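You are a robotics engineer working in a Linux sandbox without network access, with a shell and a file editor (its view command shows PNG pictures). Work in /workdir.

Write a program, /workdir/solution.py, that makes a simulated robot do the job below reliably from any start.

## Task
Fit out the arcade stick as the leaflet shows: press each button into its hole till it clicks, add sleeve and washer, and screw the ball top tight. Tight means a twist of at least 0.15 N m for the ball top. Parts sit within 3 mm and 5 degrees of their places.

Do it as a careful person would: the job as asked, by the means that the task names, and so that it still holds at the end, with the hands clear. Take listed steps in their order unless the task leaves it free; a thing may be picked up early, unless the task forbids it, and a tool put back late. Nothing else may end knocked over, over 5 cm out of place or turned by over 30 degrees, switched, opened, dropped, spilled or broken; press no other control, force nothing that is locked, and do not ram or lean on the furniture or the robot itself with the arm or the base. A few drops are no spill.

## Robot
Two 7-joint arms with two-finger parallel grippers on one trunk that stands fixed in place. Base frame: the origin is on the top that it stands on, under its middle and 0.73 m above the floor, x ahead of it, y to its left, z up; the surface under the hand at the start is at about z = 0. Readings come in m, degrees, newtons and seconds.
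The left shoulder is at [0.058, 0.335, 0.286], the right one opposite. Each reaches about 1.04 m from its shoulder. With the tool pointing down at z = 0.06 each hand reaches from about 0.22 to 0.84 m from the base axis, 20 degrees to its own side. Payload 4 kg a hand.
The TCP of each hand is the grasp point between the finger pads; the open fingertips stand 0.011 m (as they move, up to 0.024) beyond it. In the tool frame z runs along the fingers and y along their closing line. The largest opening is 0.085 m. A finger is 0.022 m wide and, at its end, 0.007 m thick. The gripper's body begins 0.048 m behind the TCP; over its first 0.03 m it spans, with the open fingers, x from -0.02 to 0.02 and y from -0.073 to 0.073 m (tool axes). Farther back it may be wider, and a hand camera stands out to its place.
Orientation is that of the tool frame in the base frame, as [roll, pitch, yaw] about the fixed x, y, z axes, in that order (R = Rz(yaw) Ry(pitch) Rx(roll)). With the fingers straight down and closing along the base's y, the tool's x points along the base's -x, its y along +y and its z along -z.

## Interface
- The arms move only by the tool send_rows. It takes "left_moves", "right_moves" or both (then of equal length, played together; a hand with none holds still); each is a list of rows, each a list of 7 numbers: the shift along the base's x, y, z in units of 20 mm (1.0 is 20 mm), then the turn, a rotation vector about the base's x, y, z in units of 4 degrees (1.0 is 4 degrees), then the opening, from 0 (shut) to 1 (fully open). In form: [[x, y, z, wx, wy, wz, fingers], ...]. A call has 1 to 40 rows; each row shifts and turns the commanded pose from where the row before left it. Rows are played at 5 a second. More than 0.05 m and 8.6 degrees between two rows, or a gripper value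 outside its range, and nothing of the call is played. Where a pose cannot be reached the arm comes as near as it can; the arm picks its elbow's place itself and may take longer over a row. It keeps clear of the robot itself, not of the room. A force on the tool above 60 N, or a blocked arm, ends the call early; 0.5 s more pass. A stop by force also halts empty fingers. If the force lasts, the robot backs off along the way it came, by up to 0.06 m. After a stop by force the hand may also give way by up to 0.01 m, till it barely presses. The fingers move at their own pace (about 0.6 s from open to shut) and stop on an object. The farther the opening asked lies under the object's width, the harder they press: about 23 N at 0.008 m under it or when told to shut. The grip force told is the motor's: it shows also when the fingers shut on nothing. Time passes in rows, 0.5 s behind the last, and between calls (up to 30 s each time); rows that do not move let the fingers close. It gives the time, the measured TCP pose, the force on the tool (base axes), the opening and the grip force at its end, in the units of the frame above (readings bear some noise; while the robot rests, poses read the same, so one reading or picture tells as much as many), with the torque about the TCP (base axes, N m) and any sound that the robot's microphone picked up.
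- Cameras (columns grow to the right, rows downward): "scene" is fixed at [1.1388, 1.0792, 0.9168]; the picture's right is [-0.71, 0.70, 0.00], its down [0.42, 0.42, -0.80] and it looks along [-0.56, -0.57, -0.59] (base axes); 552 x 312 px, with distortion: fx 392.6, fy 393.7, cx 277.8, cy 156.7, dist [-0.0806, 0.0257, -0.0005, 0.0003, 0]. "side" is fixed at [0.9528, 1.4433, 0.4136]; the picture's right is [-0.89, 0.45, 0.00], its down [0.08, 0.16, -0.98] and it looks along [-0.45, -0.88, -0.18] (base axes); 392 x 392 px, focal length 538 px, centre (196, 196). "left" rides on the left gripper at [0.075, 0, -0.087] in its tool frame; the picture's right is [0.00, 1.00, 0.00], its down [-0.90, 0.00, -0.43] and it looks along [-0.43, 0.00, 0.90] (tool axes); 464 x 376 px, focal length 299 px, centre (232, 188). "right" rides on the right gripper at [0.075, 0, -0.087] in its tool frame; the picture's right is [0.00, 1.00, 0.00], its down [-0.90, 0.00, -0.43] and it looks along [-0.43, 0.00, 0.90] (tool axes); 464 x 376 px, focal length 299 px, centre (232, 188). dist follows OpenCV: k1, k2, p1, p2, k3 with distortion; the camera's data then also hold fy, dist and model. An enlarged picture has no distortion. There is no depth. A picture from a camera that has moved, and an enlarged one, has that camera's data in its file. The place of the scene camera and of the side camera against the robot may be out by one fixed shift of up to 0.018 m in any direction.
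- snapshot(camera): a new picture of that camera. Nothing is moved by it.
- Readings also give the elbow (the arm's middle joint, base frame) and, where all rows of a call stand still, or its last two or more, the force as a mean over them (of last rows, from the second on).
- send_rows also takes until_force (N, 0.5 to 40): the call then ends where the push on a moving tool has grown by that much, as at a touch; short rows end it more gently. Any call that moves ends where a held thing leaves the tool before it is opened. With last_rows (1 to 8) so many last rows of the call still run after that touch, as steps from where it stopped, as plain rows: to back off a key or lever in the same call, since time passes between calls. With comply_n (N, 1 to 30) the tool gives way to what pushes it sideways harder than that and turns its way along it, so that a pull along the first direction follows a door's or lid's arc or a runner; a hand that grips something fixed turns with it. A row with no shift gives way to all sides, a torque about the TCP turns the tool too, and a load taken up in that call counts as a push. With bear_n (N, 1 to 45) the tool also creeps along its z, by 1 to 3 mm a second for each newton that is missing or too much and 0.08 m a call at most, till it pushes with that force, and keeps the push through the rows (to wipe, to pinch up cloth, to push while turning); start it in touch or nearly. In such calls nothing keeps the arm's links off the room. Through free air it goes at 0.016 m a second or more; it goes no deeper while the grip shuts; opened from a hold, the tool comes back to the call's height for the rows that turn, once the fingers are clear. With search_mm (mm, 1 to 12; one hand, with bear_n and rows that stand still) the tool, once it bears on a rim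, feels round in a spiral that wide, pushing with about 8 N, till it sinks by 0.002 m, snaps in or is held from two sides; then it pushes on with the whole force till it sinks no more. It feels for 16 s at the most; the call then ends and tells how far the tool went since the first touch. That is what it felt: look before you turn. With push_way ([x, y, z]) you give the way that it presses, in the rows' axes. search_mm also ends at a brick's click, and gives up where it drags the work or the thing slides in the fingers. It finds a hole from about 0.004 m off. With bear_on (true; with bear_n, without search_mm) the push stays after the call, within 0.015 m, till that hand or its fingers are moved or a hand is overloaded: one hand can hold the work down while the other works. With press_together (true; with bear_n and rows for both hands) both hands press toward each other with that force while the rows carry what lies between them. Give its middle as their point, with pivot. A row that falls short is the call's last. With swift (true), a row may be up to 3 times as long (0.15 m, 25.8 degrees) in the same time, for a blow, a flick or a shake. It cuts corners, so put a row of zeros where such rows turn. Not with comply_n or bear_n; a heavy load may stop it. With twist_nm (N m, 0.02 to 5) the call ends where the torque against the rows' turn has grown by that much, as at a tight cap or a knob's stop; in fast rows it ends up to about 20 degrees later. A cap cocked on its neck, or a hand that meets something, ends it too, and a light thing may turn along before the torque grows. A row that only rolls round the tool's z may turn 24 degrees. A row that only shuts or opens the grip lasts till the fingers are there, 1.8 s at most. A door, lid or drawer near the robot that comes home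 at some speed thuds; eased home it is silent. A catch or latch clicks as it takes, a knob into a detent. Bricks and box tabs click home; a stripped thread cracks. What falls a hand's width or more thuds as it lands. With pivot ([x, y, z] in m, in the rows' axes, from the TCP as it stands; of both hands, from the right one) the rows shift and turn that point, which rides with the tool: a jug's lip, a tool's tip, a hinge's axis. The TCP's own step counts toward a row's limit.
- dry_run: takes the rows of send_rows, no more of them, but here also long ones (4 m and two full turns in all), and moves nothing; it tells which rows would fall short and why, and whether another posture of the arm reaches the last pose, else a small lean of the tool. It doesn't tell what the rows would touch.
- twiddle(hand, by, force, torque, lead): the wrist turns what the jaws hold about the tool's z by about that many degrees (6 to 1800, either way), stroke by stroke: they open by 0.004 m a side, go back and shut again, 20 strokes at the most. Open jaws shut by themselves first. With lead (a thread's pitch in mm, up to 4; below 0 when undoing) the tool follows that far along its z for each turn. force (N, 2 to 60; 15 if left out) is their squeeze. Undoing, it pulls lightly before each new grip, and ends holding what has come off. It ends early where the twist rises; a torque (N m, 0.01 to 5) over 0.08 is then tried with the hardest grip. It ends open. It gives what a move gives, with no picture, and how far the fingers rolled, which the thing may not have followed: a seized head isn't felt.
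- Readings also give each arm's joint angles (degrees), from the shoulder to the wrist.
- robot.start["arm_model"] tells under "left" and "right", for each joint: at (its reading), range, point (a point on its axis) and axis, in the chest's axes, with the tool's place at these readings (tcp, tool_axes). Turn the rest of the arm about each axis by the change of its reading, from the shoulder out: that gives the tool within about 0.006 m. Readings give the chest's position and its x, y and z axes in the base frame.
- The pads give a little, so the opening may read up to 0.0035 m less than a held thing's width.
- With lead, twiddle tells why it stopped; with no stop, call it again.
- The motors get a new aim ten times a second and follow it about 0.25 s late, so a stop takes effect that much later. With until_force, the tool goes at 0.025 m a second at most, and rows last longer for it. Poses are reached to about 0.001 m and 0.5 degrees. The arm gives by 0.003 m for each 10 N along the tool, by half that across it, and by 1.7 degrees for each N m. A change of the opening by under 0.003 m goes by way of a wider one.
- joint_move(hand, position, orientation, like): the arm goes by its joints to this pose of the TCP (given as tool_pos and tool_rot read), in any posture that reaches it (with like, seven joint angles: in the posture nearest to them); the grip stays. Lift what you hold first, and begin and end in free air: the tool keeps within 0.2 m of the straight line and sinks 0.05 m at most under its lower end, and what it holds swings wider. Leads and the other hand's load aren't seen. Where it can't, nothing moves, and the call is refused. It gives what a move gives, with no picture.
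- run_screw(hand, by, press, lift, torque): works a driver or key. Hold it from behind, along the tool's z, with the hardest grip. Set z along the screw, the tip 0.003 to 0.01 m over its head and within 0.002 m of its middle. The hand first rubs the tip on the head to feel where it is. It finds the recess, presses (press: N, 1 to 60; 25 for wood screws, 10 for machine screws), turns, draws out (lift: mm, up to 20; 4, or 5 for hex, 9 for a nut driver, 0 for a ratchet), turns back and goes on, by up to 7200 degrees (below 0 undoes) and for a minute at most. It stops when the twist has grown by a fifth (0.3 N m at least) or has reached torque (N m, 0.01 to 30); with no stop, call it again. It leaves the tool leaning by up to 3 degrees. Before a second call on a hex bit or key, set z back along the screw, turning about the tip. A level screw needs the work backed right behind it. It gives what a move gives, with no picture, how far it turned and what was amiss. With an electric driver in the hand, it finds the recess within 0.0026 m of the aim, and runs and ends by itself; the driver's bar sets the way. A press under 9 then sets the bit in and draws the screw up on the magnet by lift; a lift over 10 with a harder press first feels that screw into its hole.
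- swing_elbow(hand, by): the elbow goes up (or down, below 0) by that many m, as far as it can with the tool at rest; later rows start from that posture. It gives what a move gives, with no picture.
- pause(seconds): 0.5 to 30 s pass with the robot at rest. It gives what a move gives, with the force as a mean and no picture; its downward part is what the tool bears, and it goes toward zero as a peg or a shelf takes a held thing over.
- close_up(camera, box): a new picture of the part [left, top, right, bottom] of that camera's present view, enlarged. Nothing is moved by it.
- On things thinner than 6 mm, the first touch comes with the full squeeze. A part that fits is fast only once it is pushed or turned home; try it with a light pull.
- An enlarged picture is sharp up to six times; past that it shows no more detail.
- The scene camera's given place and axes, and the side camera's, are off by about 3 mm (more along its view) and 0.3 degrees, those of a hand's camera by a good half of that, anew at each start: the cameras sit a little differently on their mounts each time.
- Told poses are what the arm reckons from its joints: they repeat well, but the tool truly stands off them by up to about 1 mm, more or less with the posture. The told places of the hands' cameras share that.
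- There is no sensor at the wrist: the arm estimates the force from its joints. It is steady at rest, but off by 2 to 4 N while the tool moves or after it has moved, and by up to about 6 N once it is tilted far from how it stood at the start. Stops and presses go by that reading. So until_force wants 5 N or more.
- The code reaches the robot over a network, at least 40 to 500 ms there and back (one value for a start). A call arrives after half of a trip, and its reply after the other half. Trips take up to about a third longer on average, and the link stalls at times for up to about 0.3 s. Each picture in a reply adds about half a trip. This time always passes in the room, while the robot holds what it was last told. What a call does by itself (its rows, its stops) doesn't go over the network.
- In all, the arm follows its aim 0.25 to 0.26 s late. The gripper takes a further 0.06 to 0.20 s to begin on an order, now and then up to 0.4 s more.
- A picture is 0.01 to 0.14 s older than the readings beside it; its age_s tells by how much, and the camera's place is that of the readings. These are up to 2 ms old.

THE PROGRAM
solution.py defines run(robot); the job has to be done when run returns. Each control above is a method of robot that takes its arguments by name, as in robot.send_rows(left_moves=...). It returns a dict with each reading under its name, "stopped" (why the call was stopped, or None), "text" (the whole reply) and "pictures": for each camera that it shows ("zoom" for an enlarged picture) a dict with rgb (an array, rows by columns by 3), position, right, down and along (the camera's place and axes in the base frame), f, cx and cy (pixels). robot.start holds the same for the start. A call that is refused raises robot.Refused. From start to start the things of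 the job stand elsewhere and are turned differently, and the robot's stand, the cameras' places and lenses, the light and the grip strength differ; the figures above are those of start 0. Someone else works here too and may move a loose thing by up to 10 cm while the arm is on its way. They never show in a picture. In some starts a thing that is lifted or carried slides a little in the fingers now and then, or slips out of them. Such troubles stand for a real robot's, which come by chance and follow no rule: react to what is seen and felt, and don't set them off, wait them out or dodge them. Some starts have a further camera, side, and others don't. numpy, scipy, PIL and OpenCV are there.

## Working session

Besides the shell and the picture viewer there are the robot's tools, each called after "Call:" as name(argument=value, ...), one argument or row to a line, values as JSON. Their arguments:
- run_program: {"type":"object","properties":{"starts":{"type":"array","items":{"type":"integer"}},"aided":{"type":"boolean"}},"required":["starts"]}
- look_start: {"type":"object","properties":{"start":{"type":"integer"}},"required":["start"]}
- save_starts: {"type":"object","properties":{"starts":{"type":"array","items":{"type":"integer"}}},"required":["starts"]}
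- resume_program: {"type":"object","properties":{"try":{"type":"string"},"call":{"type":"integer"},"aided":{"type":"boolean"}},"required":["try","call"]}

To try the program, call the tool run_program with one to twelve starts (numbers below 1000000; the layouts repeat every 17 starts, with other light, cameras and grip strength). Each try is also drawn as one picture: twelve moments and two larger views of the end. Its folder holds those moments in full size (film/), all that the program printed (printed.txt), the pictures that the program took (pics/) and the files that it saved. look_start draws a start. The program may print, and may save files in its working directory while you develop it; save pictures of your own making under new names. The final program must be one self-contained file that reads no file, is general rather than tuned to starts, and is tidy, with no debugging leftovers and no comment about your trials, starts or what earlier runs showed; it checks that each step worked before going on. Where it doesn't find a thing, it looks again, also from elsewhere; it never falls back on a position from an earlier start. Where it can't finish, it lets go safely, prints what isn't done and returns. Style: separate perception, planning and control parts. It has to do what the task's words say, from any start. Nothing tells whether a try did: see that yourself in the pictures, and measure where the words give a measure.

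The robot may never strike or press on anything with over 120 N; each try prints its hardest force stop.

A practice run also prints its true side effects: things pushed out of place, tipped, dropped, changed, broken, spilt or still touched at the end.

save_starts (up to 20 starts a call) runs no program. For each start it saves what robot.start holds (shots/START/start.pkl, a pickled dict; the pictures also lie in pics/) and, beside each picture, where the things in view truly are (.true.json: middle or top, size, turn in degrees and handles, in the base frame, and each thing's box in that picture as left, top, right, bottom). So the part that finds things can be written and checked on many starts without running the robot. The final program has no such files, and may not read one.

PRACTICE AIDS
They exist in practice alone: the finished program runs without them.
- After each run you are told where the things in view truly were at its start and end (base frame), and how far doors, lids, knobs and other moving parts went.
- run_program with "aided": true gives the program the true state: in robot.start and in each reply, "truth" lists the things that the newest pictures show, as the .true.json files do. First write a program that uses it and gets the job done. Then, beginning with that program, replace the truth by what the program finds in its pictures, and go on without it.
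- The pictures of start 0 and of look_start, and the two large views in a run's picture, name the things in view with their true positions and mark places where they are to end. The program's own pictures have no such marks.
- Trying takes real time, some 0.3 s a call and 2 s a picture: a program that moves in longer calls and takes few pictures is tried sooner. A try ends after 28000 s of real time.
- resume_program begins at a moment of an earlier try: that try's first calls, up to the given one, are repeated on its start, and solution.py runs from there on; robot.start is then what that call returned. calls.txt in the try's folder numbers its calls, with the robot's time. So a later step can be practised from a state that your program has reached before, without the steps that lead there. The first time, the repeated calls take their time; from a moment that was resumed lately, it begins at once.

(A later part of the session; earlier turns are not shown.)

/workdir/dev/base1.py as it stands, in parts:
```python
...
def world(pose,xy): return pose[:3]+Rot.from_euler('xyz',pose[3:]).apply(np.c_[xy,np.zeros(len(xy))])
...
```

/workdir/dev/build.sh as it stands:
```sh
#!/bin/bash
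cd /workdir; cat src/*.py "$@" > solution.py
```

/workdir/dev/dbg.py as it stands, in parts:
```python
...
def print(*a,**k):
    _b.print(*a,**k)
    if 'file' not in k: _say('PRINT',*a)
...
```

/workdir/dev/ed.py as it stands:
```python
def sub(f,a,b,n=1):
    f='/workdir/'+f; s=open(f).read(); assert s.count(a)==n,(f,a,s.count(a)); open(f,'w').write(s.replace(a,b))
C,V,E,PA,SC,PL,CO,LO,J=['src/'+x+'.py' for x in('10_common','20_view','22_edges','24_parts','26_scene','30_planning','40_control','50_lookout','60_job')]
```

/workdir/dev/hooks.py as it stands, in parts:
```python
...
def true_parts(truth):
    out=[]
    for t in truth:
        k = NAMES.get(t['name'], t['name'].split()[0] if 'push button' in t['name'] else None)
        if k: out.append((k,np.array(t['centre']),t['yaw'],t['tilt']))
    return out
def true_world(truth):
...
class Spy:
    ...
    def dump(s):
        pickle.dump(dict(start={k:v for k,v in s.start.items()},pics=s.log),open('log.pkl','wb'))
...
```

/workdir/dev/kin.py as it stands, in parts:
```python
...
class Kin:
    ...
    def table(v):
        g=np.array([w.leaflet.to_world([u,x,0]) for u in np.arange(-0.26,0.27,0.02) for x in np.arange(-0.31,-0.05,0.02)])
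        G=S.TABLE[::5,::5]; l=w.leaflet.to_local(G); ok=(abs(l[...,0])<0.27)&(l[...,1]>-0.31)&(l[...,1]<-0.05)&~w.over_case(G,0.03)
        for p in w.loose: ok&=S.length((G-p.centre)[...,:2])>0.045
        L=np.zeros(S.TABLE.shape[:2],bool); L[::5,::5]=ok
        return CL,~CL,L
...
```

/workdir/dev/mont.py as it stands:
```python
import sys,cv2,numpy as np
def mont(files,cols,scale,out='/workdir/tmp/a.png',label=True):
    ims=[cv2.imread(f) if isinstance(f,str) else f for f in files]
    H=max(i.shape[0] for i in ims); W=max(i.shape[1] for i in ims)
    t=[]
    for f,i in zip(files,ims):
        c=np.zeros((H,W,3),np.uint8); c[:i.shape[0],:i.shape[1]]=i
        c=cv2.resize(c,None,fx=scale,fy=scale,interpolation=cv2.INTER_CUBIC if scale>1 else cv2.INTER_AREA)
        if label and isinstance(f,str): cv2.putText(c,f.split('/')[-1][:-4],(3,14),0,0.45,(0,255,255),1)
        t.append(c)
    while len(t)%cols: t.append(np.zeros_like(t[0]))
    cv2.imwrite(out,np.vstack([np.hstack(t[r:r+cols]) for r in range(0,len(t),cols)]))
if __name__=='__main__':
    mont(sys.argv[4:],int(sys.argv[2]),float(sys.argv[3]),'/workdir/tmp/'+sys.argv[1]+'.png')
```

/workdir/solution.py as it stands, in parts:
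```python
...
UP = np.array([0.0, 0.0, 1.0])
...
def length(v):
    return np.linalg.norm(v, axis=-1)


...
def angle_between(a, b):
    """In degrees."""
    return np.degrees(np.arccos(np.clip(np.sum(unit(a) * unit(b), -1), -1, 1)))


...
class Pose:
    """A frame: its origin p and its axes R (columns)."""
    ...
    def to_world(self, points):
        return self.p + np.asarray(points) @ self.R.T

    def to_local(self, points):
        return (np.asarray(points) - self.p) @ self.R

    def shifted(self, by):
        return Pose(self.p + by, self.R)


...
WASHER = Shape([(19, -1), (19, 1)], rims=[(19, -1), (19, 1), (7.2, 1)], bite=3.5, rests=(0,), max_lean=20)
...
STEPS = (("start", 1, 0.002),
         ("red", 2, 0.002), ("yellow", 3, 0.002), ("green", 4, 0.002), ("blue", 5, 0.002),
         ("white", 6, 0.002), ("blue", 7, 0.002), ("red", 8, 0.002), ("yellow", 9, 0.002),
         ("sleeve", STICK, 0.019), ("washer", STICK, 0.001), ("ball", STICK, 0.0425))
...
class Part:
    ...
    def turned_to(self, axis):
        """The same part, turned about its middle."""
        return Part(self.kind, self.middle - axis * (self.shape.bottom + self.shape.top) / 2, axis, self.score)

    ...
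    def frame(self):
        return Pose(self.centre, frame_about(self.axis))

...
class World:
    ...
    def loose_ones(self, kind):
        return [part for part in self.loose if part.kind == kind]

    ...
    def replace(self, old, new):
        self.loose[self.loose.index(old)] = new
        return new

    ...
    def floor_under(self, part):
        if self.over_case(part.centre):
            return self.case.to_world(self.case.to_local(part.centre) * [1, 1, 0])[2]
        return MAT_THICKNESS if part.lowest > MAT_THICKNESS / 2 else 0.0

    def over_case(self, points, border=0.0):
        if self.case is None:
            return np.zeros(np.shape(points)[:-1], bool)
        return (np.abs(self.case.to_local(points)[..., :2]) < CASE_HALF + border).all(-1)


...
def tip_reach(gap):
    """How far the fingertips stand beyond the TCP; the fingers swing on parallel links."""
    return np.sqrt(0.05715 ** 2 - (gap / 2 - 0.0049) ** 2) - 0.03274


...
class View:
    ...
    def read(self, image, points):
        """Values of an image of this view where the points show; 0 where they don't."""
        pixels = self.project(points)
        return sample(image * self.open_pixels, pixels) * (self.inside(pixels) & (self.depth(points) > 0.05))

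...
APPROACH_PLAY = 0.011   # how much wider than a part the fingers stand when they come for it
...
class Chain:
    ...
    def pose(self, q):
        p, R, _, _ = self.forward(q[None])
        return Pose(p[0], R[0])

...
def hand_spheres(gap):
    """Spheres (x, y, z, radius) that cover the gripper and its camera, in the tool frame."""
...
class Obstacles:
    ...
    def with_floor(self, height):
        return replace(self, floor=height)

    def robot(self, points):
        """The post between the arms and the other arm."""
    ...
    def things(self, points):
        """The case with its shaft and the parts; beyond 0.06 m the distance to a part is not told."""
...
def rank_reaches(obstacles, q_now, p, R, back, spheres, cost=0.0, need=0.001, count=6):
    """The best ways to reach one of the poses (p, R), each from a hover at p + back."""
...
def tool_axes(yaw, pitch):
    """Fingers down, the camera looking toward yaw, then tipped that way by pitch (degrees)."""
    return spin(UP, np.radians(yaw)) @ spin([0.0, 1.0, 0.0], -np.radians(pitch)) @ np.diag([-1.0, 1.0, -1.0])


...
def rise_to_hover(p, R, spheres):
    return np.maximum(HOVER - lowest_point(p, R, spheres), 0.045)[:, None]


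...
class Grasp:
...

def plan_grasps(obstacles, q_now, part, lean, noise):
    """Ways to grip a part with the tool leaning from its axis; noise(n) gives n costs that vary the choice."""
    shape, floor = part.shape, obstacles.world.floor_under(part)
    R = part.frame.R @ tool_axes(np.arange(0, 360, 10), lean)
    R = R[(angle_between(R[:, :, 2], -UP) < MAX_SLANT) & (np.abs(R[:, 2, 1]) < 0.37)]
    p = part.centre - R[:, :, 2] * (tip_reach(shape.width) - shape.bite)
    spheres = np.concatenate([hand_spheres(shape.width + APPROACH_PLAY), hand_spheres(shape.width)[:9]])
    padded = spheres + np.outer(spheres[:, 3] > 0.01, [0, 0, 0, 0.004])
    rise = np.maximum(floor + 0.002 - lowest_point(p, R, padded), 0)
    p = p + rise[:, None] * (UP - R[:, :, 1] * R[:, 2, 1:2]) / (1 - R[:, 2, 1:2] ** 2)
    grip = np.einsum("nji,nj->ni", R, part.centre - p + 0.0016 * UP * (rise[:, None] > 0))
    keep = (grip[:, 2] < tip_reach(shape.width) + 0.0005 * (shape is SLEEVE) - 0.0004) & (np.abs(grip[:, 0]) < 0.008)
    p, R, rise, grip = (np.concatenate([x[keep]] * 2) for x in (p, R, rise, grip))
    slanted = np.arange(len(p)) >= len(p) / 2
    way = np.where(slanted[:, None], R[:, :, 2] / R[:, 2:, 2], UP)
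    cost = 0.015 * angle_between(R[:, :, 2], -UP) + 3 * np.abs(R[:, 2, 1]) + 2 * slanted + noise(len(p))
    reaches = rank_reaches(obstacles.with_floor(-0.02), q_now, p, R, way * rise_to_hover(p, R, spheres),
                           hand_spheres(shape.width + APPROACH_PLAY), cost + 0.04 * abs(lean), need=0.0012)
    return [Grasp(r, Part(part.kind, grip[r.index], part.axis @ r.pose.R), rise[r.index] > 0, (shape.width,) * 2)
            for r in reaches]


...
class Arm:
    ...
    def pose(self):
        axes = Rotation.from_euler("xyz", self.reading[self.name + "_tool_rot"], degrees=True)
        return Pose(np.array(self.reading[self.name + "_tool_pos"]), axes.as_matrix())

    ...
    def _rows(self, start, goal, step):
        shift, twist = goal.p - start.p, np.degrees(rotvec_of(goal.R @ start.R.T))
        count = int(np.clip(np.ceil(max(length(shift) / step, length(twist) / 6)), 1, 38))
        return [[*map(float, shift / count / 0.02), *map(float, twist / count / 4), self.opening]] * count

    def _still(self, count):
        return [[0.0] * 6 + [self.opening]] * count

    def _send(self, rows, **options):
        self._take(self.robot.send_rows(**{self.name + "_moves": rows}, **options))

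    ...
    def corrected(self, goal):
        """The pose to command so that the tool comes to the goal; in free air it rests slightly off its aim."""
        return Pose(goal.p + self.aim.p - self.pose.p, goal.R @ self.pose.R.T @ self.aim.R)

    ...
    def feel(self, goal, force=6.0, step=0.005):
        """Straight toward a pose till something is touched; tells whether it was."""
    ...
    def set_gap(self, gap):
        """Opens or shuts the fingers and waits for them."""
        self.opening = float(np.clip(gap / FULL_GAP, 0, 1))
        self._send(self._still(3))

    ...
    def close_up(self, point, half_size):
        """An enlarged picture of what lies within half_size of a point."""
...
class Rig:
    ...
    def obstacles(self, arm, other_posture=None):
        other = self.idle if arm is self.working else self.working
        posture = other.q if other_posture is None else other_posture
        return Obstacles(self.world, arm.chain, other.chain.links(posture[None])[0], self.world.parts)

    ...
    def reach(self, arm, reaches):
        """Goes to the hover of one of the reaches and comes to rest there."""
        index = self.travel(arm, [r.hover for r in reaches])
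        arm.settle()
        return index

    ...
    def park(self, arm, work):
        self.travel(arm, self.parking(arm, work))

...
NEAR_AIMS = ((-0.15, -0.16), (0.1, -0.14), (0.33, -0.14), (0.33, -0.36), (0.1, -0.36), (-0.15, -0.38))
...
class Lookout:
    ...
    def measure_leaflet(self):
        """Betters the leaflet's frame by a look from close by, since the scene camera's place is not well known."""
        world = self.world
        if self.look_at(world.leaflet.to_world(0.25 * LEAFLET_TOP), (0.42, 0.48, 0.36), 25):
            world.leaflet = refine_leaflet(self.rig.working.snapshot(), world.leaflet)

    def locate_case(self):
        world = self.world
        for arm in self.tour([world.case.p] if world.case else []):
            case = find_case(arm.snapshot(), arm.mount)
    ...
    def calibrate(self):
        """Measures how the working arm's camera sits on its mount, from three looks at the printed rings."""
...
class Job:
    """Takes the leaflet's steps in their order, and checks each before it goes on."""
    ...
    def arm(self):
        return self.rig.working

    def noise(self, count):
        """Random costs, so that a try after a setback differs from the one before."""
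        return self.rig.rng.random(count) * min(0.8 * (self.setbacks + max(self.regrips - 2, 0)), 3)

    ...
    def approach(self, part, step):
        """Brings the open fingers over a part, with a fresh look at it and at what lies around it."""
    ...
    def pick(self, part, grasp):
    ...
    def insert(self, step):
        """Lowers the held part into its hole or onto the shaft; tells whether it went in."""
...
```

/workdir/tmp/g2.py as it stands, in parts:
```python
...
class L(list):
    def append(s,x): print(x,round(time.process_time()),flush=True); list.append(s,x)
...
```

```bash
cd /workdir; python3 - <<'P'
import sys; sys.path.insert(0,'dev')
from ed import *
sub(LO,'''        world = self.world
        if not 4 < part.tilt < 176:
            part = part.turned_to(UP * np.sign(part.axis[2]))
''','''        world = self.world
        normal = world.case.R[:, 2] if world.over_case(part.centre) else UP
        if not 4 < angle_between(part.axis, normal) < 176:
            part = part.turned_to(normal * np.sign(part.axis[2]))
        if part.shape is WASHER:
            part = replace(part, centre=part.centre + max(world.floor_under(part) - part.centre[2] + 0.001, 0) * UP)
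''')
sub(PL,'''def plan_grasps(obstacles, q_now, part, lean, noise):
    """Ways to grip a part with the tool leaning from its axis; noise(n) gives n costs that vary the choice."""
    shape, floor = part.shape, obstacles.world.floor_under(part)
''','''def lies_flat(world, part):
    """Whether a part is the washer, with no room for the fingertips to reach under it."""
    return (part.shape is WASHER and part.tilt < 6
            and (world.over_case(part.centre) or part.lowest < world.floor_under(part) + 0.005))


def plan_flat_grasps(obstacles, q_now, washer, noise):
    """Ways to set both fingertips down beside a washer that lies flat."""
    R = washer.frame.R @ tool_axes(np.arange(0, 360, 10), 0)
    held = Part(washer.kind, (tip_reach(WASHER.width) - WASHER.top) * UP, -UP)
    p, spheres = washer.centre - R @ held.centre + 0.002 * UP, hand_spheres(WASHER.width + APPROACH_PLAY)
    reaches = rank_reaches(obstacles.with_floor(-0.02), q_now, p, R, UP * rise_to_hover(p, R, spheres), spheres,
                           noise(len(p)), need=0.0012)
    return [Grasp(r, held, True, (WASHER.width,) * 2) for r in reaches]


def plan_grasps(obstacles, q_now, part, lean, noise):
    """Ways to grip a part with the tool leaning from its axis; noise(n) gives n costs that vary the choice."""
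    if lies_flat(obstacles.world, part):
        return [] if lean else plan_flat_grasps(obstacles, q_now, part, noise)
    shape, floor = part.shape, obstacles.world.floor_under(part)
''')
P
grep -n "tilt < 1\|tilt > 1\b" src/*.py
cat > dev/exp_washer.py <<'P'
# dev experiment: gripping a washer that lies flat
def _exp(robot):
    job=Job(robot); w=job.world; t=true_world(robot.start['truth'])
    w.case,w.leaflet,w.loose=t.case,t.leaflet,t.loose
    for p in w.loose: w.table.append(p.centre[:2])
    rig,look=job.rig,job.lookout; step=STEPS[10]
    rig.park(rig.idle,[w.leaflet.to_world([u,v,0]) for u,v in NEAR_AIMS])
    look.calibrate()
    part,grasp,_=job.approach(w.loose_ones('washer')[0],step); job.pick(part,grasp); arm=job.arm; arm.held=None
    g=np.array([w.leaflet.to_world([u,v,0]) for u in np.arange(-0.3,0.31,0.02) for v in np.arange(-0.27,-0.07,0.02)])
    room=rig.obstacles(arm).things(g+0.02*UP); room=np.minimum(room,length((g-part.centre)[:,:2])-0.02)
    mat=g[np.argmax(np.minimum(room,0.07)-0.1*abs(length((g-arm.chain.shoulder)[:,:2])-0.42))]+0.007*UP
    variants=[(0.001,0,None),(0.001,0.031,0.0015),(0.001,0.033,None),(-0.001,0.031,0.0015),(0.001,0,0.0025),(-0.001,0,None),(0.001,0.034,None)]
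    def go(goal,step=0.012,extra=[]):
        arm._send(arm._rows(arm.aim,goal,step)+extra+arm._still(1)); arm.aim=goal
        if arm.reading['stopped']: arm.aim=arm.pose; return False
        return True
    def washer():
        tr=[x for x in true_parts(SPY.truth) if x[0]=='washer']; return tr and tr[0]
    holding=True
    places=[('panel',w.case.to_world([0.05,-0.068,0.001]),w.case.R[:,2]),('mat',mat,UP)]
    if int(robot.start['right_tool_pos'][0]*1e4)%2: places.reverse()
    for name,spot,n in places:
        if not holding: break
        gs=plan_flat_grasps(rig.obstacles(arm),arm.q,Part('washer',spot,n),job.noise); rig.reach(arm,[x.reach for x in gs]); R=arm.aim.R
        for lift,ask,relax in variants+variants[1:2]*2:
            if SPY.n>215: return
            if holding:
                h=Pose(spot+0.07*n,R); go(arm.corrected(h)); arm.feel(arm.aim.shifted(-0.043*n),7.0); arm.feel(arm.aim.shifted(-0.012*n),5.0,step=0.0015); arm.set_gap(0.049); go(h)
            v=arm.close_up(spot,0.05); tr=washer()
            if not tr: print('gone'); return
            if abs((tr[1]-spot)@n)>0.003 or 5<tr[3]<175 or length(tr[1]-spot)>0.04: print('odd',tr); return
            spot=tr[1]-n*((tr[1]-spot)@n)
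            h=arm.corrected(Pose(spot+0.07*n,R))
            if arm.gap<0.048: arm.set_gap(0.049)
            go(h.shifted(-0.044*n)); touched=arm.feel(h.shifted(-0.056*n),6.0,step=0.001); z0=arm.pose.p.copy()
            go(arm.aim.shifted(lift*n))
            arm.set_gap(ask); r=arm.reading; a=(arm.gap,r['left_gripper_force'],r['left_ft_force'],((arm.pose.p-z0)*1000).round(1))
            if relax and arm.gap>0.033: arm.set_gap(arm.gap-relax)
            t0=arm.reading['t']; o=arm.opening
            ok=arm.gap>0.033 and go(h.shifted(-0.03*n),0.006,([[0.4,0,0,0,0,0.8,o]]*3+[[-0.4,0,0,0,0,-0.8,o]]*3)*5)
            if ok: arm.reading=SPY.pause(seconds=6); ok=go(h)
            r=arm.reading; dt=r['t']-t0
            if not ok: arm.set_gap(0.049); go(h)
            arm.close_up(spot+0.02*UP,0.05); tr=washer()
            holding=bool(tr) and tr[1][2]>spot[2]+0.02
            print('RES',name,lift,ask,relax,'OK' if holding else 'FAIL','after %.1f'%dt,'closed',a,'then',r['left_finger_gap'],r['left_gripper_force'],holding and (arm.pose.to_local(tr[1])*1000).round(1),tr and tr[3],'' if touched else 'NO TOUCH')
            if not holding and arm.gap<0.045: arm.set_gap(0.049)
            count=locals().get('count',0)+1
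            if holding and (lift,ask,relax)==variants[-1]: break
            if holding and count>len(variants) and name==places[0][0]: break
def run(robot):
    global SPY
    SPY=Spy(robot)
    try: _exp(SPY)
    except Setback as e: print('setback',e)
    finally: SPY.dump(); _b.print('calls',SPY.n,'t',SPY.last['t'])
P
dev/build.sh dev/hooks.py dev/dbg.py dev/exp_washer.py; python3 -c "
import ast;ast.parse(open('/workdir/solution.py').read())"
```

```text
src/24_parts.py:150:    tries += [p for p in ranked if p.tilt < 1 and p not in tries]
src/30_planning.py:601:        if not 0 < tilt < 135:
src/50_lookout.py:198:        elif seen.shape is SLEEVE and 45 < seen.tilt < 135 and seen.axis @ part.axis < 0:
src/60_job.py:55:            if part.shape is BALL and part.tilt > 1:
src/60_job.py:120:        if part.tilt < 1 and part.shape is not WASHER and not world.over_case(part.centre):
src/60_job.py:328:        if part.shape is SLEEVE and 45 < part.tilt < 135:
src/60_job.py:332:            if self.misses and part.tilt < 1:
```

```bash
cd /workdir; sed -i 's/if part.shape is BALL and part.tilt > 1:/if part.shape is BALL and part.tilt > 5:/; s/if self.misses and part.tilt < 1:/if self.misses and part.tilt < 5:/' src/60_job.py; dev/build.sh dev/hooks.py dev/dbg.py dev/exp_washer.py
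```

```text
(no output)
```

Call:
run_program(
  starts=[5,7,8,9,22,36],
  aided=true,
)

```text
start 5: the program ran to its end; ended at 185 s after 105 calls; force stops 0; side effects: none; picture: runs/020_start5/film.png
truly, at the start (base frame, m): arcade stick case middle [0.54, 0.379, 0.05], turned 1.0 degrees; shaft sleeve middle [0.395, -0.023, 0.022], turned 127.0 degrees; dust washer middle [0.457, 0.111, 0.016], turned -135.0 degrees; small start button middle [0.44, 0.038, 0.022], turned 130.0 degrees; red push button middle [0.253, 0.156, 0.022], turned 32.0 degrees; yellow push button middle [0.324, 0.136, 0.022], turned 104.0 degrees; green push button middle [0.362, 0.212, 0.022], turned -39.0 degrees; blue push button middle [0.285, 0.081, 0.022], turned -79.0 degrees; white push button middle [0.204, 0.245, 0.016], turned 44.0 degrees; blue push button middle [0.144, 0.191, 0.016], turned 39.0 degrees; red push button middle [0.276, 0.252, 0.022], turned 134.0 degrees; yellow push button middle [0.338, -0.096, 0.022], turned 135.0 degrees; ball top middle [0.24, 0.016, 0.023], turned -130.0 degrees; orange t-shirt middle [0.19, -0.143, 0.032], its own corners (two of the hem, then the upper outer ends) [[0.137, -0.202, 0.001], [0.182, -0.145, 0.001], [0.294, -0.178, 0.001], [0.097, -0.128, 0.001]], the middle of its top edge [0.265, -0.1, 0.005], 20% lying open; project mat middle [0.484, 0.251, 0.008], turned -135.0 degrees
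truly, at the end (base frame, m): arcade stick case middle [0.54, 0.379, 0.05], turned 1.0 degrees; shaft sleeve middle [0.395, -0.023, 0.022], turned 127.0 degrees; dust washer middle [0.59, 0.286, 0.062], turned 135.0 degrees; small start button middle [0.44, 0.038, 0.022], turned 130.0 degrees; red push button middle [0.253, 0.156, 0.022], turned 32.0 degrees; yellow push button middle [0.324, 0.136, 0.022], turned 104.0 degrees; green push button middle [0.362, 0.212, 0.022], turned -39.0 degrees; blue push button middle [0.285, 0.081, 0.022], turned -79.0 degrees; white push button middle [0.204, 0.245, 0.016], turned 44.0 degrees; blue push button middle [0.144, 0.191, 0.016], turned 39.0 degrees; red push button middle [0.276, 0.252, 0.022], turned 134.0 degrees; yellow push button middle [0.338, -0.096, 0.022], turned 135.0 degrees; ball top middle [0.24, 0.016, 0.023], turned -130.0 degrees; project mat middle [0.484, 0.251, 0.008], turned -135.0 degrees; arcade stick leaflet middle [0.656, 0.037, 0.133], turned -135.0 degrees; orange t-shirt middle [0.19, -0.143, 0.032], its own corners (two of the hem, then the upper outer ends) [[0.137, -0.202, 0.001], [0.182, -0.145, 0.001], [0.294, -0.178, 0.001], [0.097, -0.128, 0.001]], the middle of its top edge [0.265, -0.1, 0.005], 20% lying open
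RES panel 0.001 0 None FAIL after 0.0 closed (0.0, 26.8, [1.0, 1.3, 6.3], array([0.8, 0.8, 3.8])) then 0.0 26.8 False 2 
RES panel 0.001 0.031 0.0015 FAIL after 0.0 closed (0.0311, 0.2, [2.0, 1.0, 2.1], array([0.8, 0.2, 3.3])) then 0.0311 0.2 False 2 
RES panel 0.001 0.033 None FAIL after 15.9 closed (0.0336, 0.1, [2.3, 0.8, 6.0], array([0.9, 0.4, 3.3])) then 0.0333 0.1 False 2 
RES panel -0.001 0.031 0.0015 FAIL after 0.0 closed (0.0291, 1.6, [1.0, 1.0, 7.6], array([1.9, 1.3, 3.6])) then 0.0291 1.6 False 2 
RES panel 0.001 0 0.0025 FAIL after 0.0 closed (0.0, 26.8, [2.8, 0.5, 5.8], array([1.3, 0.7, 3.6])) then 0.0 26.8 False 2 
RES panel -0.001 0 None FAIL after 0.0 closed (0.0, 26.8, [2.5, 0.8, 8.6], array([2.2, 1.4, 3.9])) then 0.0 26.8 False 2 
RES panel 0.001 0.034 None FAIL after 15.8 closed (0.0344, 0.8, [2.8, -0.1, 3.1], array([0.4, 0.5, 1.7])) then 0.0339 0.0 False 178 
RES panel 0.001 0.031 0.0015 FAIL after 0.0 closed (0.0311, 0.3, [2.1, -0.9, 3.3], array([0.5, 0.7, 3.2])) then 0.0311 0.3 False 178 
RES panel 0.001 0.031 0.0015 FAIL after 0.0 closed (0.0308, 0.1, [2.7, -2.6, 1.6], array([-0.6, -0.7,  2.3])) then 0.0308 0.1 False 178 
calls 105 t 184.4

start 7: the program ran to its end; ended at 196 s after 106 calls; force stops 0; side effects: none; picture: runs/020_start7/film.png
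truly, at the start (base frame, m): arcade stick case middle [0.561, 0.286, 0.05], turned -145.0 degrees; shaft sleeve middle [0.414, 0.031, 0.022], turned 44.0 degrees; dust washer middle [0.422, 0.076, 0.016], turned -135.0 degrees; small start button middle [0.332, 0.095, 0.022], turned 161.0 degrees; red push button middle [0.209, 0.062, 0.022], turned 73.0 degrees; yellow push button middle [0.293, 0.163, 0.022], turned -141.0 degrees; green push button middle [0.325, 0.303, 0.022], turned 16.0 degrees; blue push button middle [0.195, 0.287, 0.016], turned -82.0 degrees; white push button middle [0.142, 0.111, 0.022], turned 114.0 degrees; blue push button middle [0.302, -0.033, 0.022], turned 46.0 degrees; red push button middle [0.223, 0.145, 0.022], turned 98.0 degrees; yellow push button middle [0.366, -0.063, 0.022], turned 38.0 degrees; ball top middle [0.163, 0.211, 0.016], turned 57.0 degrees; orange t-shirt middle [0.155, -0.179, 0.032], its own corners (two of the hem, then the upper outer ends) [[0.102, -0.238, 0.001], [0.147, -0.181, 0.001], [0.259, -0.213, 0.001], [0.062, -0.163, 0.001]], the middle of its top edge [0.23, -0.135, 0.005], 20% lying open; project mat middle [0.449, 0.216, 0.008], turned -135.0 degrees; arcade stick leaflet middle [0.644, 0.015, 0.133], turned -135.0 degrees
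truly, at the end (base frame, m): arcade stick case middle [0.561, 0.286, 0.05], turned -145.0 degrees; shaft sleeve middle [0.414, 0.031, 0.022], turned 44.0 degrees; dust washer middle [0.41, 0.169, 0.007], turned -112.0 degrees; small start button middle [0.332, 0.095, 0.022], turned 161.0 degrees; red push button middle [0.209, 0.062, 0.022], turned 73.0 degrees; yellow push button middle [0.293, 0.163, 0.022], turned -141.0 degrees; green push button middle [0.325, 0.303, 0.022], turned 16.0 degrees; blue push button middle [0.195, 0.287, 0.016], turned -82.0 degrees; white push button middle [0.142, 0.111, 0.022], turned 114.0 degrees; blue push button middle [0.302, -0.033, 0.022], turned 46.0 degrees; red push button middle [0.223, 0.145, 0.022], turned 98.0 degrees; yellow push button middle [0.366, -0.063, 0.022], turned 38.0 degrees; ball top middle [0.163, 0.211, 0.016], turned 57.0 degrees; project mat middle [0.449, 0.216, 0.008], turned -135.0 degrees; arcade stick leaflet middle [0.644, 0.015, 0.133], turned -135.0 degrees; orange t-shirt middle [0.155, -0.179, 0.032], its own corners (two of the hem, then the upper outer ends) [[0.102, -0.238, 0.001], [0.147, -0.181, 0.001], [0.259, -0.213, 0.001], [0.062, -0.163, 0.001]], the middle of its top edge [0.23, -0.135, 0.005], 20% lying open
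RES mat 0.001 0 None FAIL after 0.0 closed (0.0, 29.5, [-0.7, 0.7, 10.4], array([-0.5, -0.5,  4.3])) then 0.0 29.5 False 0 
RES mat 0.001 0.031 0.0015 FAIL after 15.9 closed (0.0364, 14.9, [1.2, 0.2, 3.9], array([ 0.1, -0.5,  2.1])) then 0.0352 0.1 False 0 
RES mat 0.001 0.033 None FAIL after 0.0 closed (0.032, 0.6, [-1.9, 0.0, 7.4], array([ 0.1, -0.1,  3.8])) then 0.032 0.6 False 0 
RES mat -0.001 0.031 0.0015 FAIL after 0.0 closed (0.0296, 0.4, [-1.9, -0.2, 10.9], array([ 0.7, -0.3,  4. ])) then 0.0296 0.4 False 0 
RES mat 0.001 0 0.0025 FAIL after 0.0 closed (0.0, 29.2, [-0.9, -0.9, 9.3], array([ 1.2, -0.5,  4.7])) then 0.0 29.2 False 0 
RES mat -0.001 0 None FAIL after 0.0 closed (0.0, 29.1, [1.3, -0.5, 11.6], array([ 2. , -1.3,  4.4])) then 0.0 29.1 False 0 
RES mat 0.001 0.034 None FAIL after 16.0 closed (0.0348, 0.2, [0.6, -2.7, 4.9], array([ 1. , -0.6,  3.6])) then 0.0344 0.2 False 0 
RES mat 0.001 0.031 0.0015 FAIL after 0.0 closed (0.0291, 2.4, [-1.7, 0.7, 7.3], array([-0.3,  0.1,  4.1])) then 0.0291 2.4 False 0 
RES mat 0.001 0.031 0.0015 FAIL after 0.0 closed (0.0312, 1.1, [-2.0, 1.1, 8.2], array([ 0. , -0.4,  3.7])) then 0.0312 1.1 False 0 
calls 106 t 195.5

start 8: the program ran to its end; ended at 44 s after 22 calls; force stops 0; side effects: none; picture: runs/020_start8/film.png
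truly, at the start (base frame, m): arcade stick case middle [0.504, 0.362, 0.05], turned -117.0 degrees; shaft sleeve middle [0.226, 0.338, 0.016], turned 85.0 degrees; dust washer middle [0.457, 0.111, 0.016], turned -135.0 degrees; small start button middle [0.419, -0.094, 0.016], turned 40.0 degrees; red push button middle [0.249, 0.124, 0.022], turned -21.0 degrees; yellow push button middle [0.185, 0.156, 0.022], turned 174.0 degrees; green push button middle [0.361, 0.105, 0.022], turned -80.0 degrees; blue push button middle [0.192, 0.306, 0.016], turned -114.0 degrees; white push button middle [0.335, 0.233, 0.022], turned 154.0 degrees; blue push button middle [0.458, 0.03, 0.022], turned 80.0 degrees; red push button middle [0.38, 0.181, 0.022], turned -3.0 degrees; yellow push button middle [0.375, -0.023, 0.022], turned 3.0 degrees; ball top middle [0.193, 0.042, 0.023], turned -33.0 degrees; orange t-shirt middle [0.19, -0.143, 0.032], its own corners (two of the hem, then the upper outer ends) [[0.137, -0.202, 0.001], [0.182, -0.145, 0.001], [0.294, -0.178, 0.001], [0.097, -0.128, 0.001]], the middle of its top edge [0.265, -0.1, 0.005], 20% lying open; project mat middle [0.484, 0.251, 0.008], turned -135.0 degrees
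truly, at the end (base frame, m): arcade stick case middle [0.504, 0.362, 0.05], turned -116.0 degrees; shaft sleeve middle [0.226, 0.338, 0.016], turned 85.0 degrees; dust washer middle [0.448, 0.101, 0.024], turned 28.0 degrees; small start button middle [0.419, -0.094, 0.016], turned 40.0 degrees; red push button middle [0.249, 0.124, 0.022], turned -21.0 degrees; yellow push button middle [0.185, 0.156, 0.022], turned 174.0 degrees; green push button middle [0.362, 0.105, 0.022], turned -80.0 degrees; blue push button middle [0.192, 0.306, 0.016], turned -114.0 degrees; white push button middle [0.335, 0.233, 0.022], turned 154.0 degrees; blue push button middle [0.458, 0.03, 0.022], turned 81.0 degrees; red push button middle [0.381, 0.181, 0.022], turned -3.0 degrees; yellow push button middle [0.375, -0.023, 0.022], turned 3.0 degrees; ball top middle [0.193, 0.042, 0.023], turned -32.0 degrees; project mat middle [0.485, 0.251, 0.008], turned -135.0 degrees; arcade stick leaflet middle [0.676, 0.059, 0.133], turned -135.0 degrees; orange t-shirt middle [0.19, -0.143, 0.032], its own corners (two of the hem, then the upper outer ends) [[0.137, -0.202, 0.001], [0.182, -0.145, 0.001], [0.294, -0.178, 0.001], [0.097, -0.128, 0.001]], the middle of its top edge [0.265, -0.1, 0.005], 20% lying open
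setback the fingers did not close on the part
calls 22 t 43.5

start 9: the program ran to its end; ended at 201 s after 110 calls; force stops 0; side effects: none; picture: runs/020_start9/film.png
truly, at the start (base frame, m): arcade stick case middle [0.514, 0.359, 0.05], turned -147.0 degrees; shaft sleeve middle [0.107, 0.07, 0.022], turned 100.0 degrees; dust washer middle [0.422, 0.076, 0.016], turned -135.0 degrees; small start button middle [0.402, -0.004, 0.022], turned 167.0 degrees; red push button middle [0.2, -0.009, 0.022], turned 51.0 degrees; yellow push button middle [0.359, 0.086, 0.022], turned 52.0 degrees; green push button middle [0.227, 0.122, 0.022], turned -130.0 degrees; blue push button middle [0.292, 0.218, 0.022], turned 53.0 degrees; white push button middle [0.203, 0.217, 0.019], turned 114.0 degrees; blue push button middle [0.311, 0.163, 0.022], turned 40.0 degrees; red push button middle [0.221, 0.333, 0.016], turned 16.0 degrees; yellow push button middle [0.346, -0.106, 0.022], turned 87.0 degrees; ball top middle [0.292, 0.097, 0.023], turned 48.0 degrees; orange t-shirt middle [0.155, -0.179, 0.032], its own corners (two of the hem, then the upper outer ends) [[0.102, -0.238, 0.001], [0.147, -0.181, 0.001], [0.259, -0.213, 0.001], [0.062, -0.163, 0.001]], the middle of its top edge [0.23, -0.135, 0.005], 20% lying open; project mat middle [0.449, 0.216, 0.008], turned -135.0 degrees; arcade stick leaflet middle [0.654, 0.024, 0.133], turned -135.0 degrees
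truly, at the end (base frame, m): arcade stick case middle [0.514, 0.359, 0.05], turned -147.0 degrees; shaft sleeve middle [0.107, 0.07, 0.022], turned 100.0 degrees; dust washer middle [0.463, 0.392, 0.059], turned -99.0 degrees; small start button middle [0.402, -0.004, 0.022], turned 167.0 degrees; red push button middle [0.2, -0.009, 0.022], turned 51.0 degrees; yellow push button middle [0.359, 0.086, 0.022], turned 52.0 degrees; green push button middle [0.227, 0.122, 0.022], turned -130.0 degrees; blue push button middle [0.292, 0.218, 0.022], turned 53.0 degrees; white push button middle [0.203, 0.217, 0.019], turned 114.0 degrees; blue push button middle [0.311, 0.163, 0.022], turned 40.0 degrees; red push button middle [0.221, 0.333, 0.016], turned 16.0 degrees; yellow push button middle [0.346, -0.106, 0.022], turned 87.0 degrees; ball top middle [0.292, 0.097, 0.023], turned 48.0 degrees; project mat middle [0.449, 0.216, 0.008], turned -135.0 degrees; orange t-shirt middle [0.155, -0.179, 0.032], its own corners (two of the hem, then the upper outer ends) [[0.102, -0.238, 0.001], [0.147, -0.181, 0.001], [0.259, -0.213, 0.001], [0.062, -0.163, 0.001]], the middle of its top edge [0.23, -0.135, 0.005], 20% lying open; arcade stick leaflet middle [0.654, 0.024, 0.133], turned -135.0 degrees
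RES panel 0.001 0 None FAIL after 0.0 closed (0.0, 9.6, [-1.3, -1.0, 11.1], array([0.4, 0. , 4.6])) then 0.0 9.6 False 0 
RES panel 0.001 0.031 0.0015 FAIL after 0.0 closed (0.0317, 1.8, [-0.5, 0.1, 6.2], array([ 1. , -0.3,  3.8])) then 0.0317 1.8 False 0 
RES panel 0.001 0.033 None FAIL after 15.8 closed (0.0337, 1.3, [-0.8, -0.8, 5.1], array([0.7, 0.1, 3.7])) then 0.0323 0.0 False 0 
RES panel -0.001 0.031 0.0015 FAIL after 1.3 closed (0.0341, 5.3, [-1.6, -1.6, 10.5], array([ 0.8, -1.1,  3.1])) then 0.0328 0.1 False 0 
RES panel 0.001 0 0.0025 FAIL after 0.0 closed (0.0, 10.2, [-1.4, -0.7, 9.6], array([ 0.4, -0.1,  4.5])) then 0.0 10.2 False 0 
RES panel -0.001 0 None FAIL after 0.0 closed (0.0, 5.1, [-0.5, -0.8, 12.7], array([ 1.4, -1.1,  4.2])) then 0.0 5.1 False 0 
RES panel 0.001 0.034 None FAIL after 1.7 closed (0.0361, 3.8, [-0.9, -0.6, 4.0], array([ 0.1, -0.4,  2.5])) then 0.0337 0.0 False 0 
RES panel 0.001 0.031 0.0015 FAIL after 15.9 closed (0.0361, 9.4, [-0.5, -0.7, 2.3], array([0.1, 0.5, 2.1])) then 0.0341 0.1 False 0 
RES panel 0.001 0.031 0.0015 FAIL after 0.0 closed (0.0319, 1.5, [-1.5, 0.3, 6.0], array([ 0.6, -0.4,  3.9])) then 0.0319 1.5 False 0 
calls 110 t 200.5

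start 22: the program ran to its end; ended at 210 s after 103 calls; force stops 0; side effects: none; picture: runs/020_start22/film.png
truly, at the start (base frame, m): arcade stick case middle [0.54, 0.379, 0.05], turned 1.0 degrees; shaft sleeve middle [0.395, -0.023, 0.022], turned 127.0 degrees; dust washer middle [0.457, 0.111, 0.016], turned -135.0 degrees; small start button middle [0.44, 0.038, 0.022], turned 130.0 degrees; red push button middle [0.253, 0.156, 0.022], turned 32.0 degrees; yellow push button middle [0.324, 0.136, 0.022], turned 104.0 degrees; green push button middle [0.362, 0.212, 0.022], turned -39.0 degrees; blue push button middle [0.285, 0.081, 0.022], turned -79.0 degrees; white push button middle [0.204, 0.245, 0.016], turned 44.0 degrees; blue push button middle [0.144, 0.191, 0.016], turned 39.0 degrees; red push button middle [0.276, 0.252, 0.022], turned 134.0 degrees; yellow push button middle [0.338, -0.096, 0.022], turned 135.0 degrees; ball top middle [0.24, 0.016, 0.023], turned -130.0 degrees; orange t-shirt middle [0.19, -0.143, 0.032], its own corners (two of the hem, then the upper outer ends) [[0.137, -0.202, 0.001], [0.182, -0.145, 0.001], [0.294, -0.178, 0.001], [0.097, -0.128, 0.001]], the middle of its top edge [0.265, -0.1, 0.005], 20% lying open; project mat middle [0.484, 0.251, 0.008], turned -135.0 degrees
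truly, at the end (base frame, m): arcade stick case middle [0.54, 0.379, 0.05], turned 1.0 degrees; shaft sleeve middle [0.395, -0.023, 0.022], turned 127.0 degrees; dust washer middle [0.618, 0.318, 0.062], turned -116.0 degrees; small start button middle [0.44, 0.038, 0.022], turned 130.0 degrees; red push button middle [0.253, 0.156, 0.022], turned 32.0 degrees; yellow push button middle [0.324, 0.136, 0.022], turned 104.0 degrees; green push button middle [0.362, 0.212, 0.022], turned -39.0 degrees; blue push button middle [0.285, 0.081, 0.022], turned -79.0 degrees; white push button middle [0.204, 0.245, 0.016], turned 44.0 degrees; blue push button middle [0.144, 0.191, 0.016], turned 39.0 degrees; red push button middle [0.276, 0.252, 0.022], turned 134.0 degrees; yellow push button middle [0.338, -0.096, 0.022], turned 135.0 degrees; ball top middle [0.24, 0.016, 0.023], turned -130.0 degrees; project mat middle [0.484, 0.251, 0.008], turned -135.0 degrees; arcade stick leaflet middle [0.656, 0.037, 0.133], turned -135.0 degrees; orange t-shirt middle [0.19, -0.143, 0.032], its own corners (two of the hem, then the upper outer ends) [[0.137, -0.202, 0.001], [0.182, -0.145, 0.001], [0.294, -0.178, 0.001], [0.097, -0.128, 0.001]], the middle of its top edge [0.265, -0.1, 0.005], 20% lying open
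RES panel 0.001 0 None FAIL after 0.0 closed (0.0, 13.2, [-2.7, -0.2, 5.8], array([ 0.7, -0.2,  4. ])) then 0.0 13.2 False 2 
RES panel 0.001 0.031 0.0015 FAIL after 0.0 closed (0.0312, 0.6, [-0.3, 0.2, 3.8], array([ 1. , -0.3,  3.1])) then 0.0312 0.6 False 2 
RES panel 0.001 0.033 None FAIL after 16.3 closed (0.0331, 0.4, [-0.7, 0.4, 3.3], array([ 0.8, -0.3,  3.4])) then 0.0331 0.0 False 2 
RES panel -0.001 0.031 0.0015 FAIL after 0.0 closed (0.0328, 4.8, [-4.8, 0.4, 15.1], array([-0.3, -0.6,  3.5])) then 0.0328 4.8 False 2 NO TOUCH
RES panel 0.001 0 0.0025 FAIL after 0.0 closed (0.0, 13.2, [-1.9, 0.1, 5.7], array([ 0. , -1.2,  4.3])) then 0.0 13.2 False 2 
RES panel -0.001 0 None FAIL after 0.0 closed (0.0, 13.2, [-2.4, 0.0, 11.6], array([-0.5, -0.5,  4.2])) then 0.0 13.2 False 2 
RES panel 0.001 0.034 None FAIL after 16.4 closed (0.0339, 0.2, [0.1, 0.6, 2.7], array([ 0.5, -0.3,  3.2])) then 0.0335 0.1 False 2 
RES panel 0.001 0.031 0.0015 FAIL after 0.0 closed (0.0308, 0.3, [-0.2, 0.2, 4.9], array([ 0.7, -0.2,  3.8])) then 0.0308 0.3 False 2 
RES panel 0.001 0.031 0.0015 FAIL after 0.0 closed (0.0308, 0.8, [-0.6, 1.0, 4.4], array([ 0.5, -0.5,  3.6])) then 0.0308 0.8 False 2 
calls 103 t 208.7

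start 36: the program ran to its end; ended at 229 s after 120 calls; force stops 0; side effects: none; picture: runs/020_start36/film.png
truly, at the start (base frame, m): arcade stick case middle [0.548, 0.412, 0.05], turned -118.0 degrees; shaft sleeve middle [0.216, 0.259, 0.022], turned -67.0 degrees; dust washer middle [0.422, 0.146, 0.016], turned -135.0 degrees; small start button middle [0.368, 0.196, 0.022], turned 164.0 degrees; red push button middle [0.255, 0.11, 0.022], turned -37.0 degrees; yellow push button middle [0.455, 0.093, 0.022], turned 139.0 degrees; green push button middle [0.189, 0.177, 0.022], turned 144.0 degrees; blue push button middle [0.295, 0.357, 0.022], turned -88.0 degrees; white push button middle [0.397, 0.049, 0.022], turned 137.0 degrees; blue push button middle [0.351, 0.096, 0.022], turned -74.0 degrees; red push button middle [0.243, 0.008, 0.022], turned -88.0 degrees; yellow push button middle [0.154, 0.236, 0.019], turned 41.0 degrees; ball top middle [0.373, 0.298, 0.023], turned 40.0 degrees; orange t-shirt middle [0.155, -0.108, 0.032], its own corners (two of the hem, then the upper outer ends) [[0.102, -0.167, 0.001], [0.147, -0.11, 0.001], [0.259, -0.143, 0.001], [0.062, -0.092, 0.001]], the middle of its top edge [0.23, -0.065, 0.005], 20% lying open; project mat middle [0.449, 0.286, 0.008], turned -135.0 degrees
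truly, at the end (base frame, m): arcade stick case middle [0.548, 0.412, 0.05], turned -118.0 degrees; shaft sleeve middle [0.216, 0.259, 0.022], turned -67.0 degrees; dust washer middle [0.471, 0.229, 0.007], turned -124.0 degrees; small start button middle [0.368, 0.196, 0.022], turned 164.0 degrees; red push button middle [0.255, 0.11, 0.022], turned -37.0 degrees; yellow push button middle [0.497, 0.151, 0.022], turned 147.0 degrees; green push button middle [0.189, 0.177, 0.022], turned 144.0 degrees; blue push button middle [0.295, 0.357, 0.022], turned -88.0 degrees; white push button middle [0.397, 0.049, 0.022], turned 137.0 degrees; blue push button middle [0.351, 0.096, 0.022], turned -74.0 degrees; red push button middle [0.243, 0.008, 0.022], turned -88.0 degrees; yellow push button middle [0.154, 0.236, 0.019], turned 41.0 degrees; ball top middle [0.373, 0.298, 0.023], turned 40.0 degrees; project mat middle [0.449, 0.286, 0.008], turned -135.0 degrees; arcade stick leaflet middle [0.641, 0.094, 0.133], turned -135.0 degrees; project mat middle [0.407, 0.202, -0.122], turned -135.0 degrees
RES mat 0.001 0 None FAIL after 0.0 closed (0.0, 24.7, [-2.7, 1.8, 9.6], array([-1.1,  1.3,  4.6])) then 0.0 24.7 False 0 
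RES mat 0.001 0.031 0.0015 FAIL after 0.0 closed (0.0304, 0.0, [-1.1, 0.8, 0.3], array([ 1. , -0.7,  4.2])) then 0.0304 0.0 False 0 
RES mat 0.001 0.033 None OK after 15.9 closed (0.0359, 10.4, [-0.4, 2.4, 2.1], array([0.3, 0. , 2.1])) then 0.0359 9.6 [ 0.9 -0.1 22.5] 4 
RES mat -0.001 0.031 0.0015 OK after 16.1 closed (0.0359, 17.1, [-1.9, 1.2, 7.6], array([ 0.1, -0.2,  1.7])) then 0.0359 5.4 [-0.3 -0.6 22.2] 0 
RES mat 0.001 0 0.0025 FAIL after 0.0 closed (0.0, 25.0, [-2.3, 0.8, 13.7], array([0.4, 0.1, 4.6])) then 0.0 25.0 False 0 
RES mat -0.001 0 None FAIL after 3.4 closed (0.0359, 35.2, [-0.4, 0.9, 7.0], array([ 1. , -0.2,  1.7])) then 0.0 23.1 False 0 
RES mat 0.001 0.034 None FAIL after 2.0 closed (0.0359, 6.2, [-0.6, -1.3, 2.2], array([ 0.4, -0.9,  1.9])) then 0.0336 0.1 False 0 
RES mat 0.001 0.031 0.0015 FAIL after 6.4 closed (0.0359, 16.9, [-0.2, -0.5, 1.9], array([ 0. , -0.1,  2. ])) then 0.034 0.1 False 0 
RES mat 0.001 0.031 0.0015 FAIL after 0.0 closed (0.0312, 0.1, [-1.8, 1.1, 5.1], array([ 0.8, -0.3,  4.2])) then 0.0312 0.1 False 0 
calls 120 t 228.8
```

```bash
cd /workdir; grep -v "snapshot\|close_up" runs/020_start8/calls.log | sed 's/ q \[[^]]*\]//; s/  */ /g' | tail -24 | cut -c1-260; ls runs/020_start8 runs/020_start8/film; python3 dev/mont.py a 3 1 runs/020_start8/o0*.jpg runs/020_start8/film/11*.png
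```

```text
1 joint_move l t 2.6 [0.5038, 0.3615, 0.2094] [180.0, -14.1, 159.9] F [0.7, 0.5, 0.4] gap 0.0851 
2 send_rows l t 3.8 [0.5038, 0.3619, 0.2099] [-179.9, -13.9, 159.9] F [0.5, 0.5, 0.0] gap 0.0851 
4 joint_move l t 10.1 [0.5351, 0.4161, 0.1971] [-179.8, 9.8, 60.2] F [-0.5, 0.3, -1.3] gap 0.0851 
5 send_rows l t 11.3 [0.535, 0.416, 0.1969] [-179.8, 9.8, 60.2] F [-0.4, 0.5, -1.1] gap 0.0851 
7 joint_move l t 16.6 [0.5521, 0.3222, 0.1971] [-180.0, 9.9, -39.9] F [1.0, 0.8, -0.5] gap 0.0851 
8 send_rows l t 17.8 [0.552, 0.3223, 0.1971] [-180.0, 9.9, -39.8] F [0.7, 0.6, -0.6] gap 0.0851 
 # case [503.1 363.3 59. ] [ -0.03 -1.82 -116.58] moved [-0.9 1.3 1. ] share 0.96 mount [-0.86 2.05 5.4 ] [ 0.05 0.14 -0.02]
 # >> approach ('washer', 0, 0.001)
 # plan_pick washer [457. 111. 16.] ax [-0. -0. 1.] tilt 0.0 sc 0.00 lean<= 20 -> ('cost 1.7 clear 5.6', 'lean', 0, 'low', np.False_) cpu 0.3
10 joint_move l t 21.7 [0.4571, 0.11, 0.1308] [-179.8, -0.1, -60.0] F [1.0, 0.5, -0.7] gap 0.0851 
11 send_rows l t 22.9 [0.4575, 0.1108, 0.1304] [179.9, -0.1, -59.9] F [0.8, 0.3, -1.3] gap 0.0851 
 # identify washer [457. 111. 16.] -> washer [457. 112. 16.7] ax [ 0.007 -0.008 1. ] tilt 0.6 sc 0.76 | err [0. 1. 0.7] true tilt 0
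 # identify sleeve [443. 53. 20.] -> None 
 # plan_pick washer [457. 112. 16.7] ax [0. 0. 1.] tilt 0.0 sc 0.76 lean<= 20 -> ('cost 1.4 clear 5.6', 'lean', 0, 'low', np.False_) cpu 0.3
15 joint_move l t 27.4 [0.4571, 0.1117, 0.1303] [179.9, -0.1, -59.9] F [0.4, -0.2, -0.8] gap 0.0851 
16 send_rows l t 28.6 [0.457, 0.1116, 0.1302] [179.9, -0.1, -59.9] F [0.4, -0.4, -1.0] gap 0.0851 
 # >> pick 
17 send_rows l t 30.5 [0.457, 0.1116, 0.1302] [179.9, -0.1, -59.9] F [0.4, -0.2, -0.9] gap 0.0492 
18 send_rows l t 35.2 [0.4569, 0.1121, 0.0392] [179.9, 0.0, -59.9] F [1.0, 0.8, 0.6] gap 0.0492 {'until_force': 7.0} 
19 send_rows l t 36.8 [0.4573, 0.1123, 0.0366] [179.9, -0.1, -59.9] F [1.7, 1.2, 0.1] gap 0.0492 {'until_force': 6.0} 
20 send_rows l t 38.5 [0.4471, 0.1056, 0.039] [178.9, 0.2, -60.7] F [-15.2, -6.5, 9.8] gap 0.0017 
21 send_rows l t 40.8 [0.4468, 0.1055, 0.0393] [178.9, 0.2, -60.7] F [0.5, -0.3, 0.2] gap 0.0492 
22 send_rows l t 43.5 [0.4567, 0.1117, 0.1309] [179.9, 0.2, -60.3] F [0.6, 0.4, -2.0] gap 0.0492 
 # PRINT setback the fingers did not close on the part
runs/020_start8:
calls.log
calls.txt
film
film.png
log.pkl
o012.jpg
o014.jpg
p003.png
p006.png
p009.png
p012.png
p013.png
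p014.png
pics
printed.txt
solution.py

runs/020_start8/film:
00_0s.png
01_10s.png
02_10s.png
03_17s.png
04_22s.png
05_22s.png
06_27s.png
07_27s.png
08_35s.png
09_41s.png
10_41s.png
11_44s.png
```

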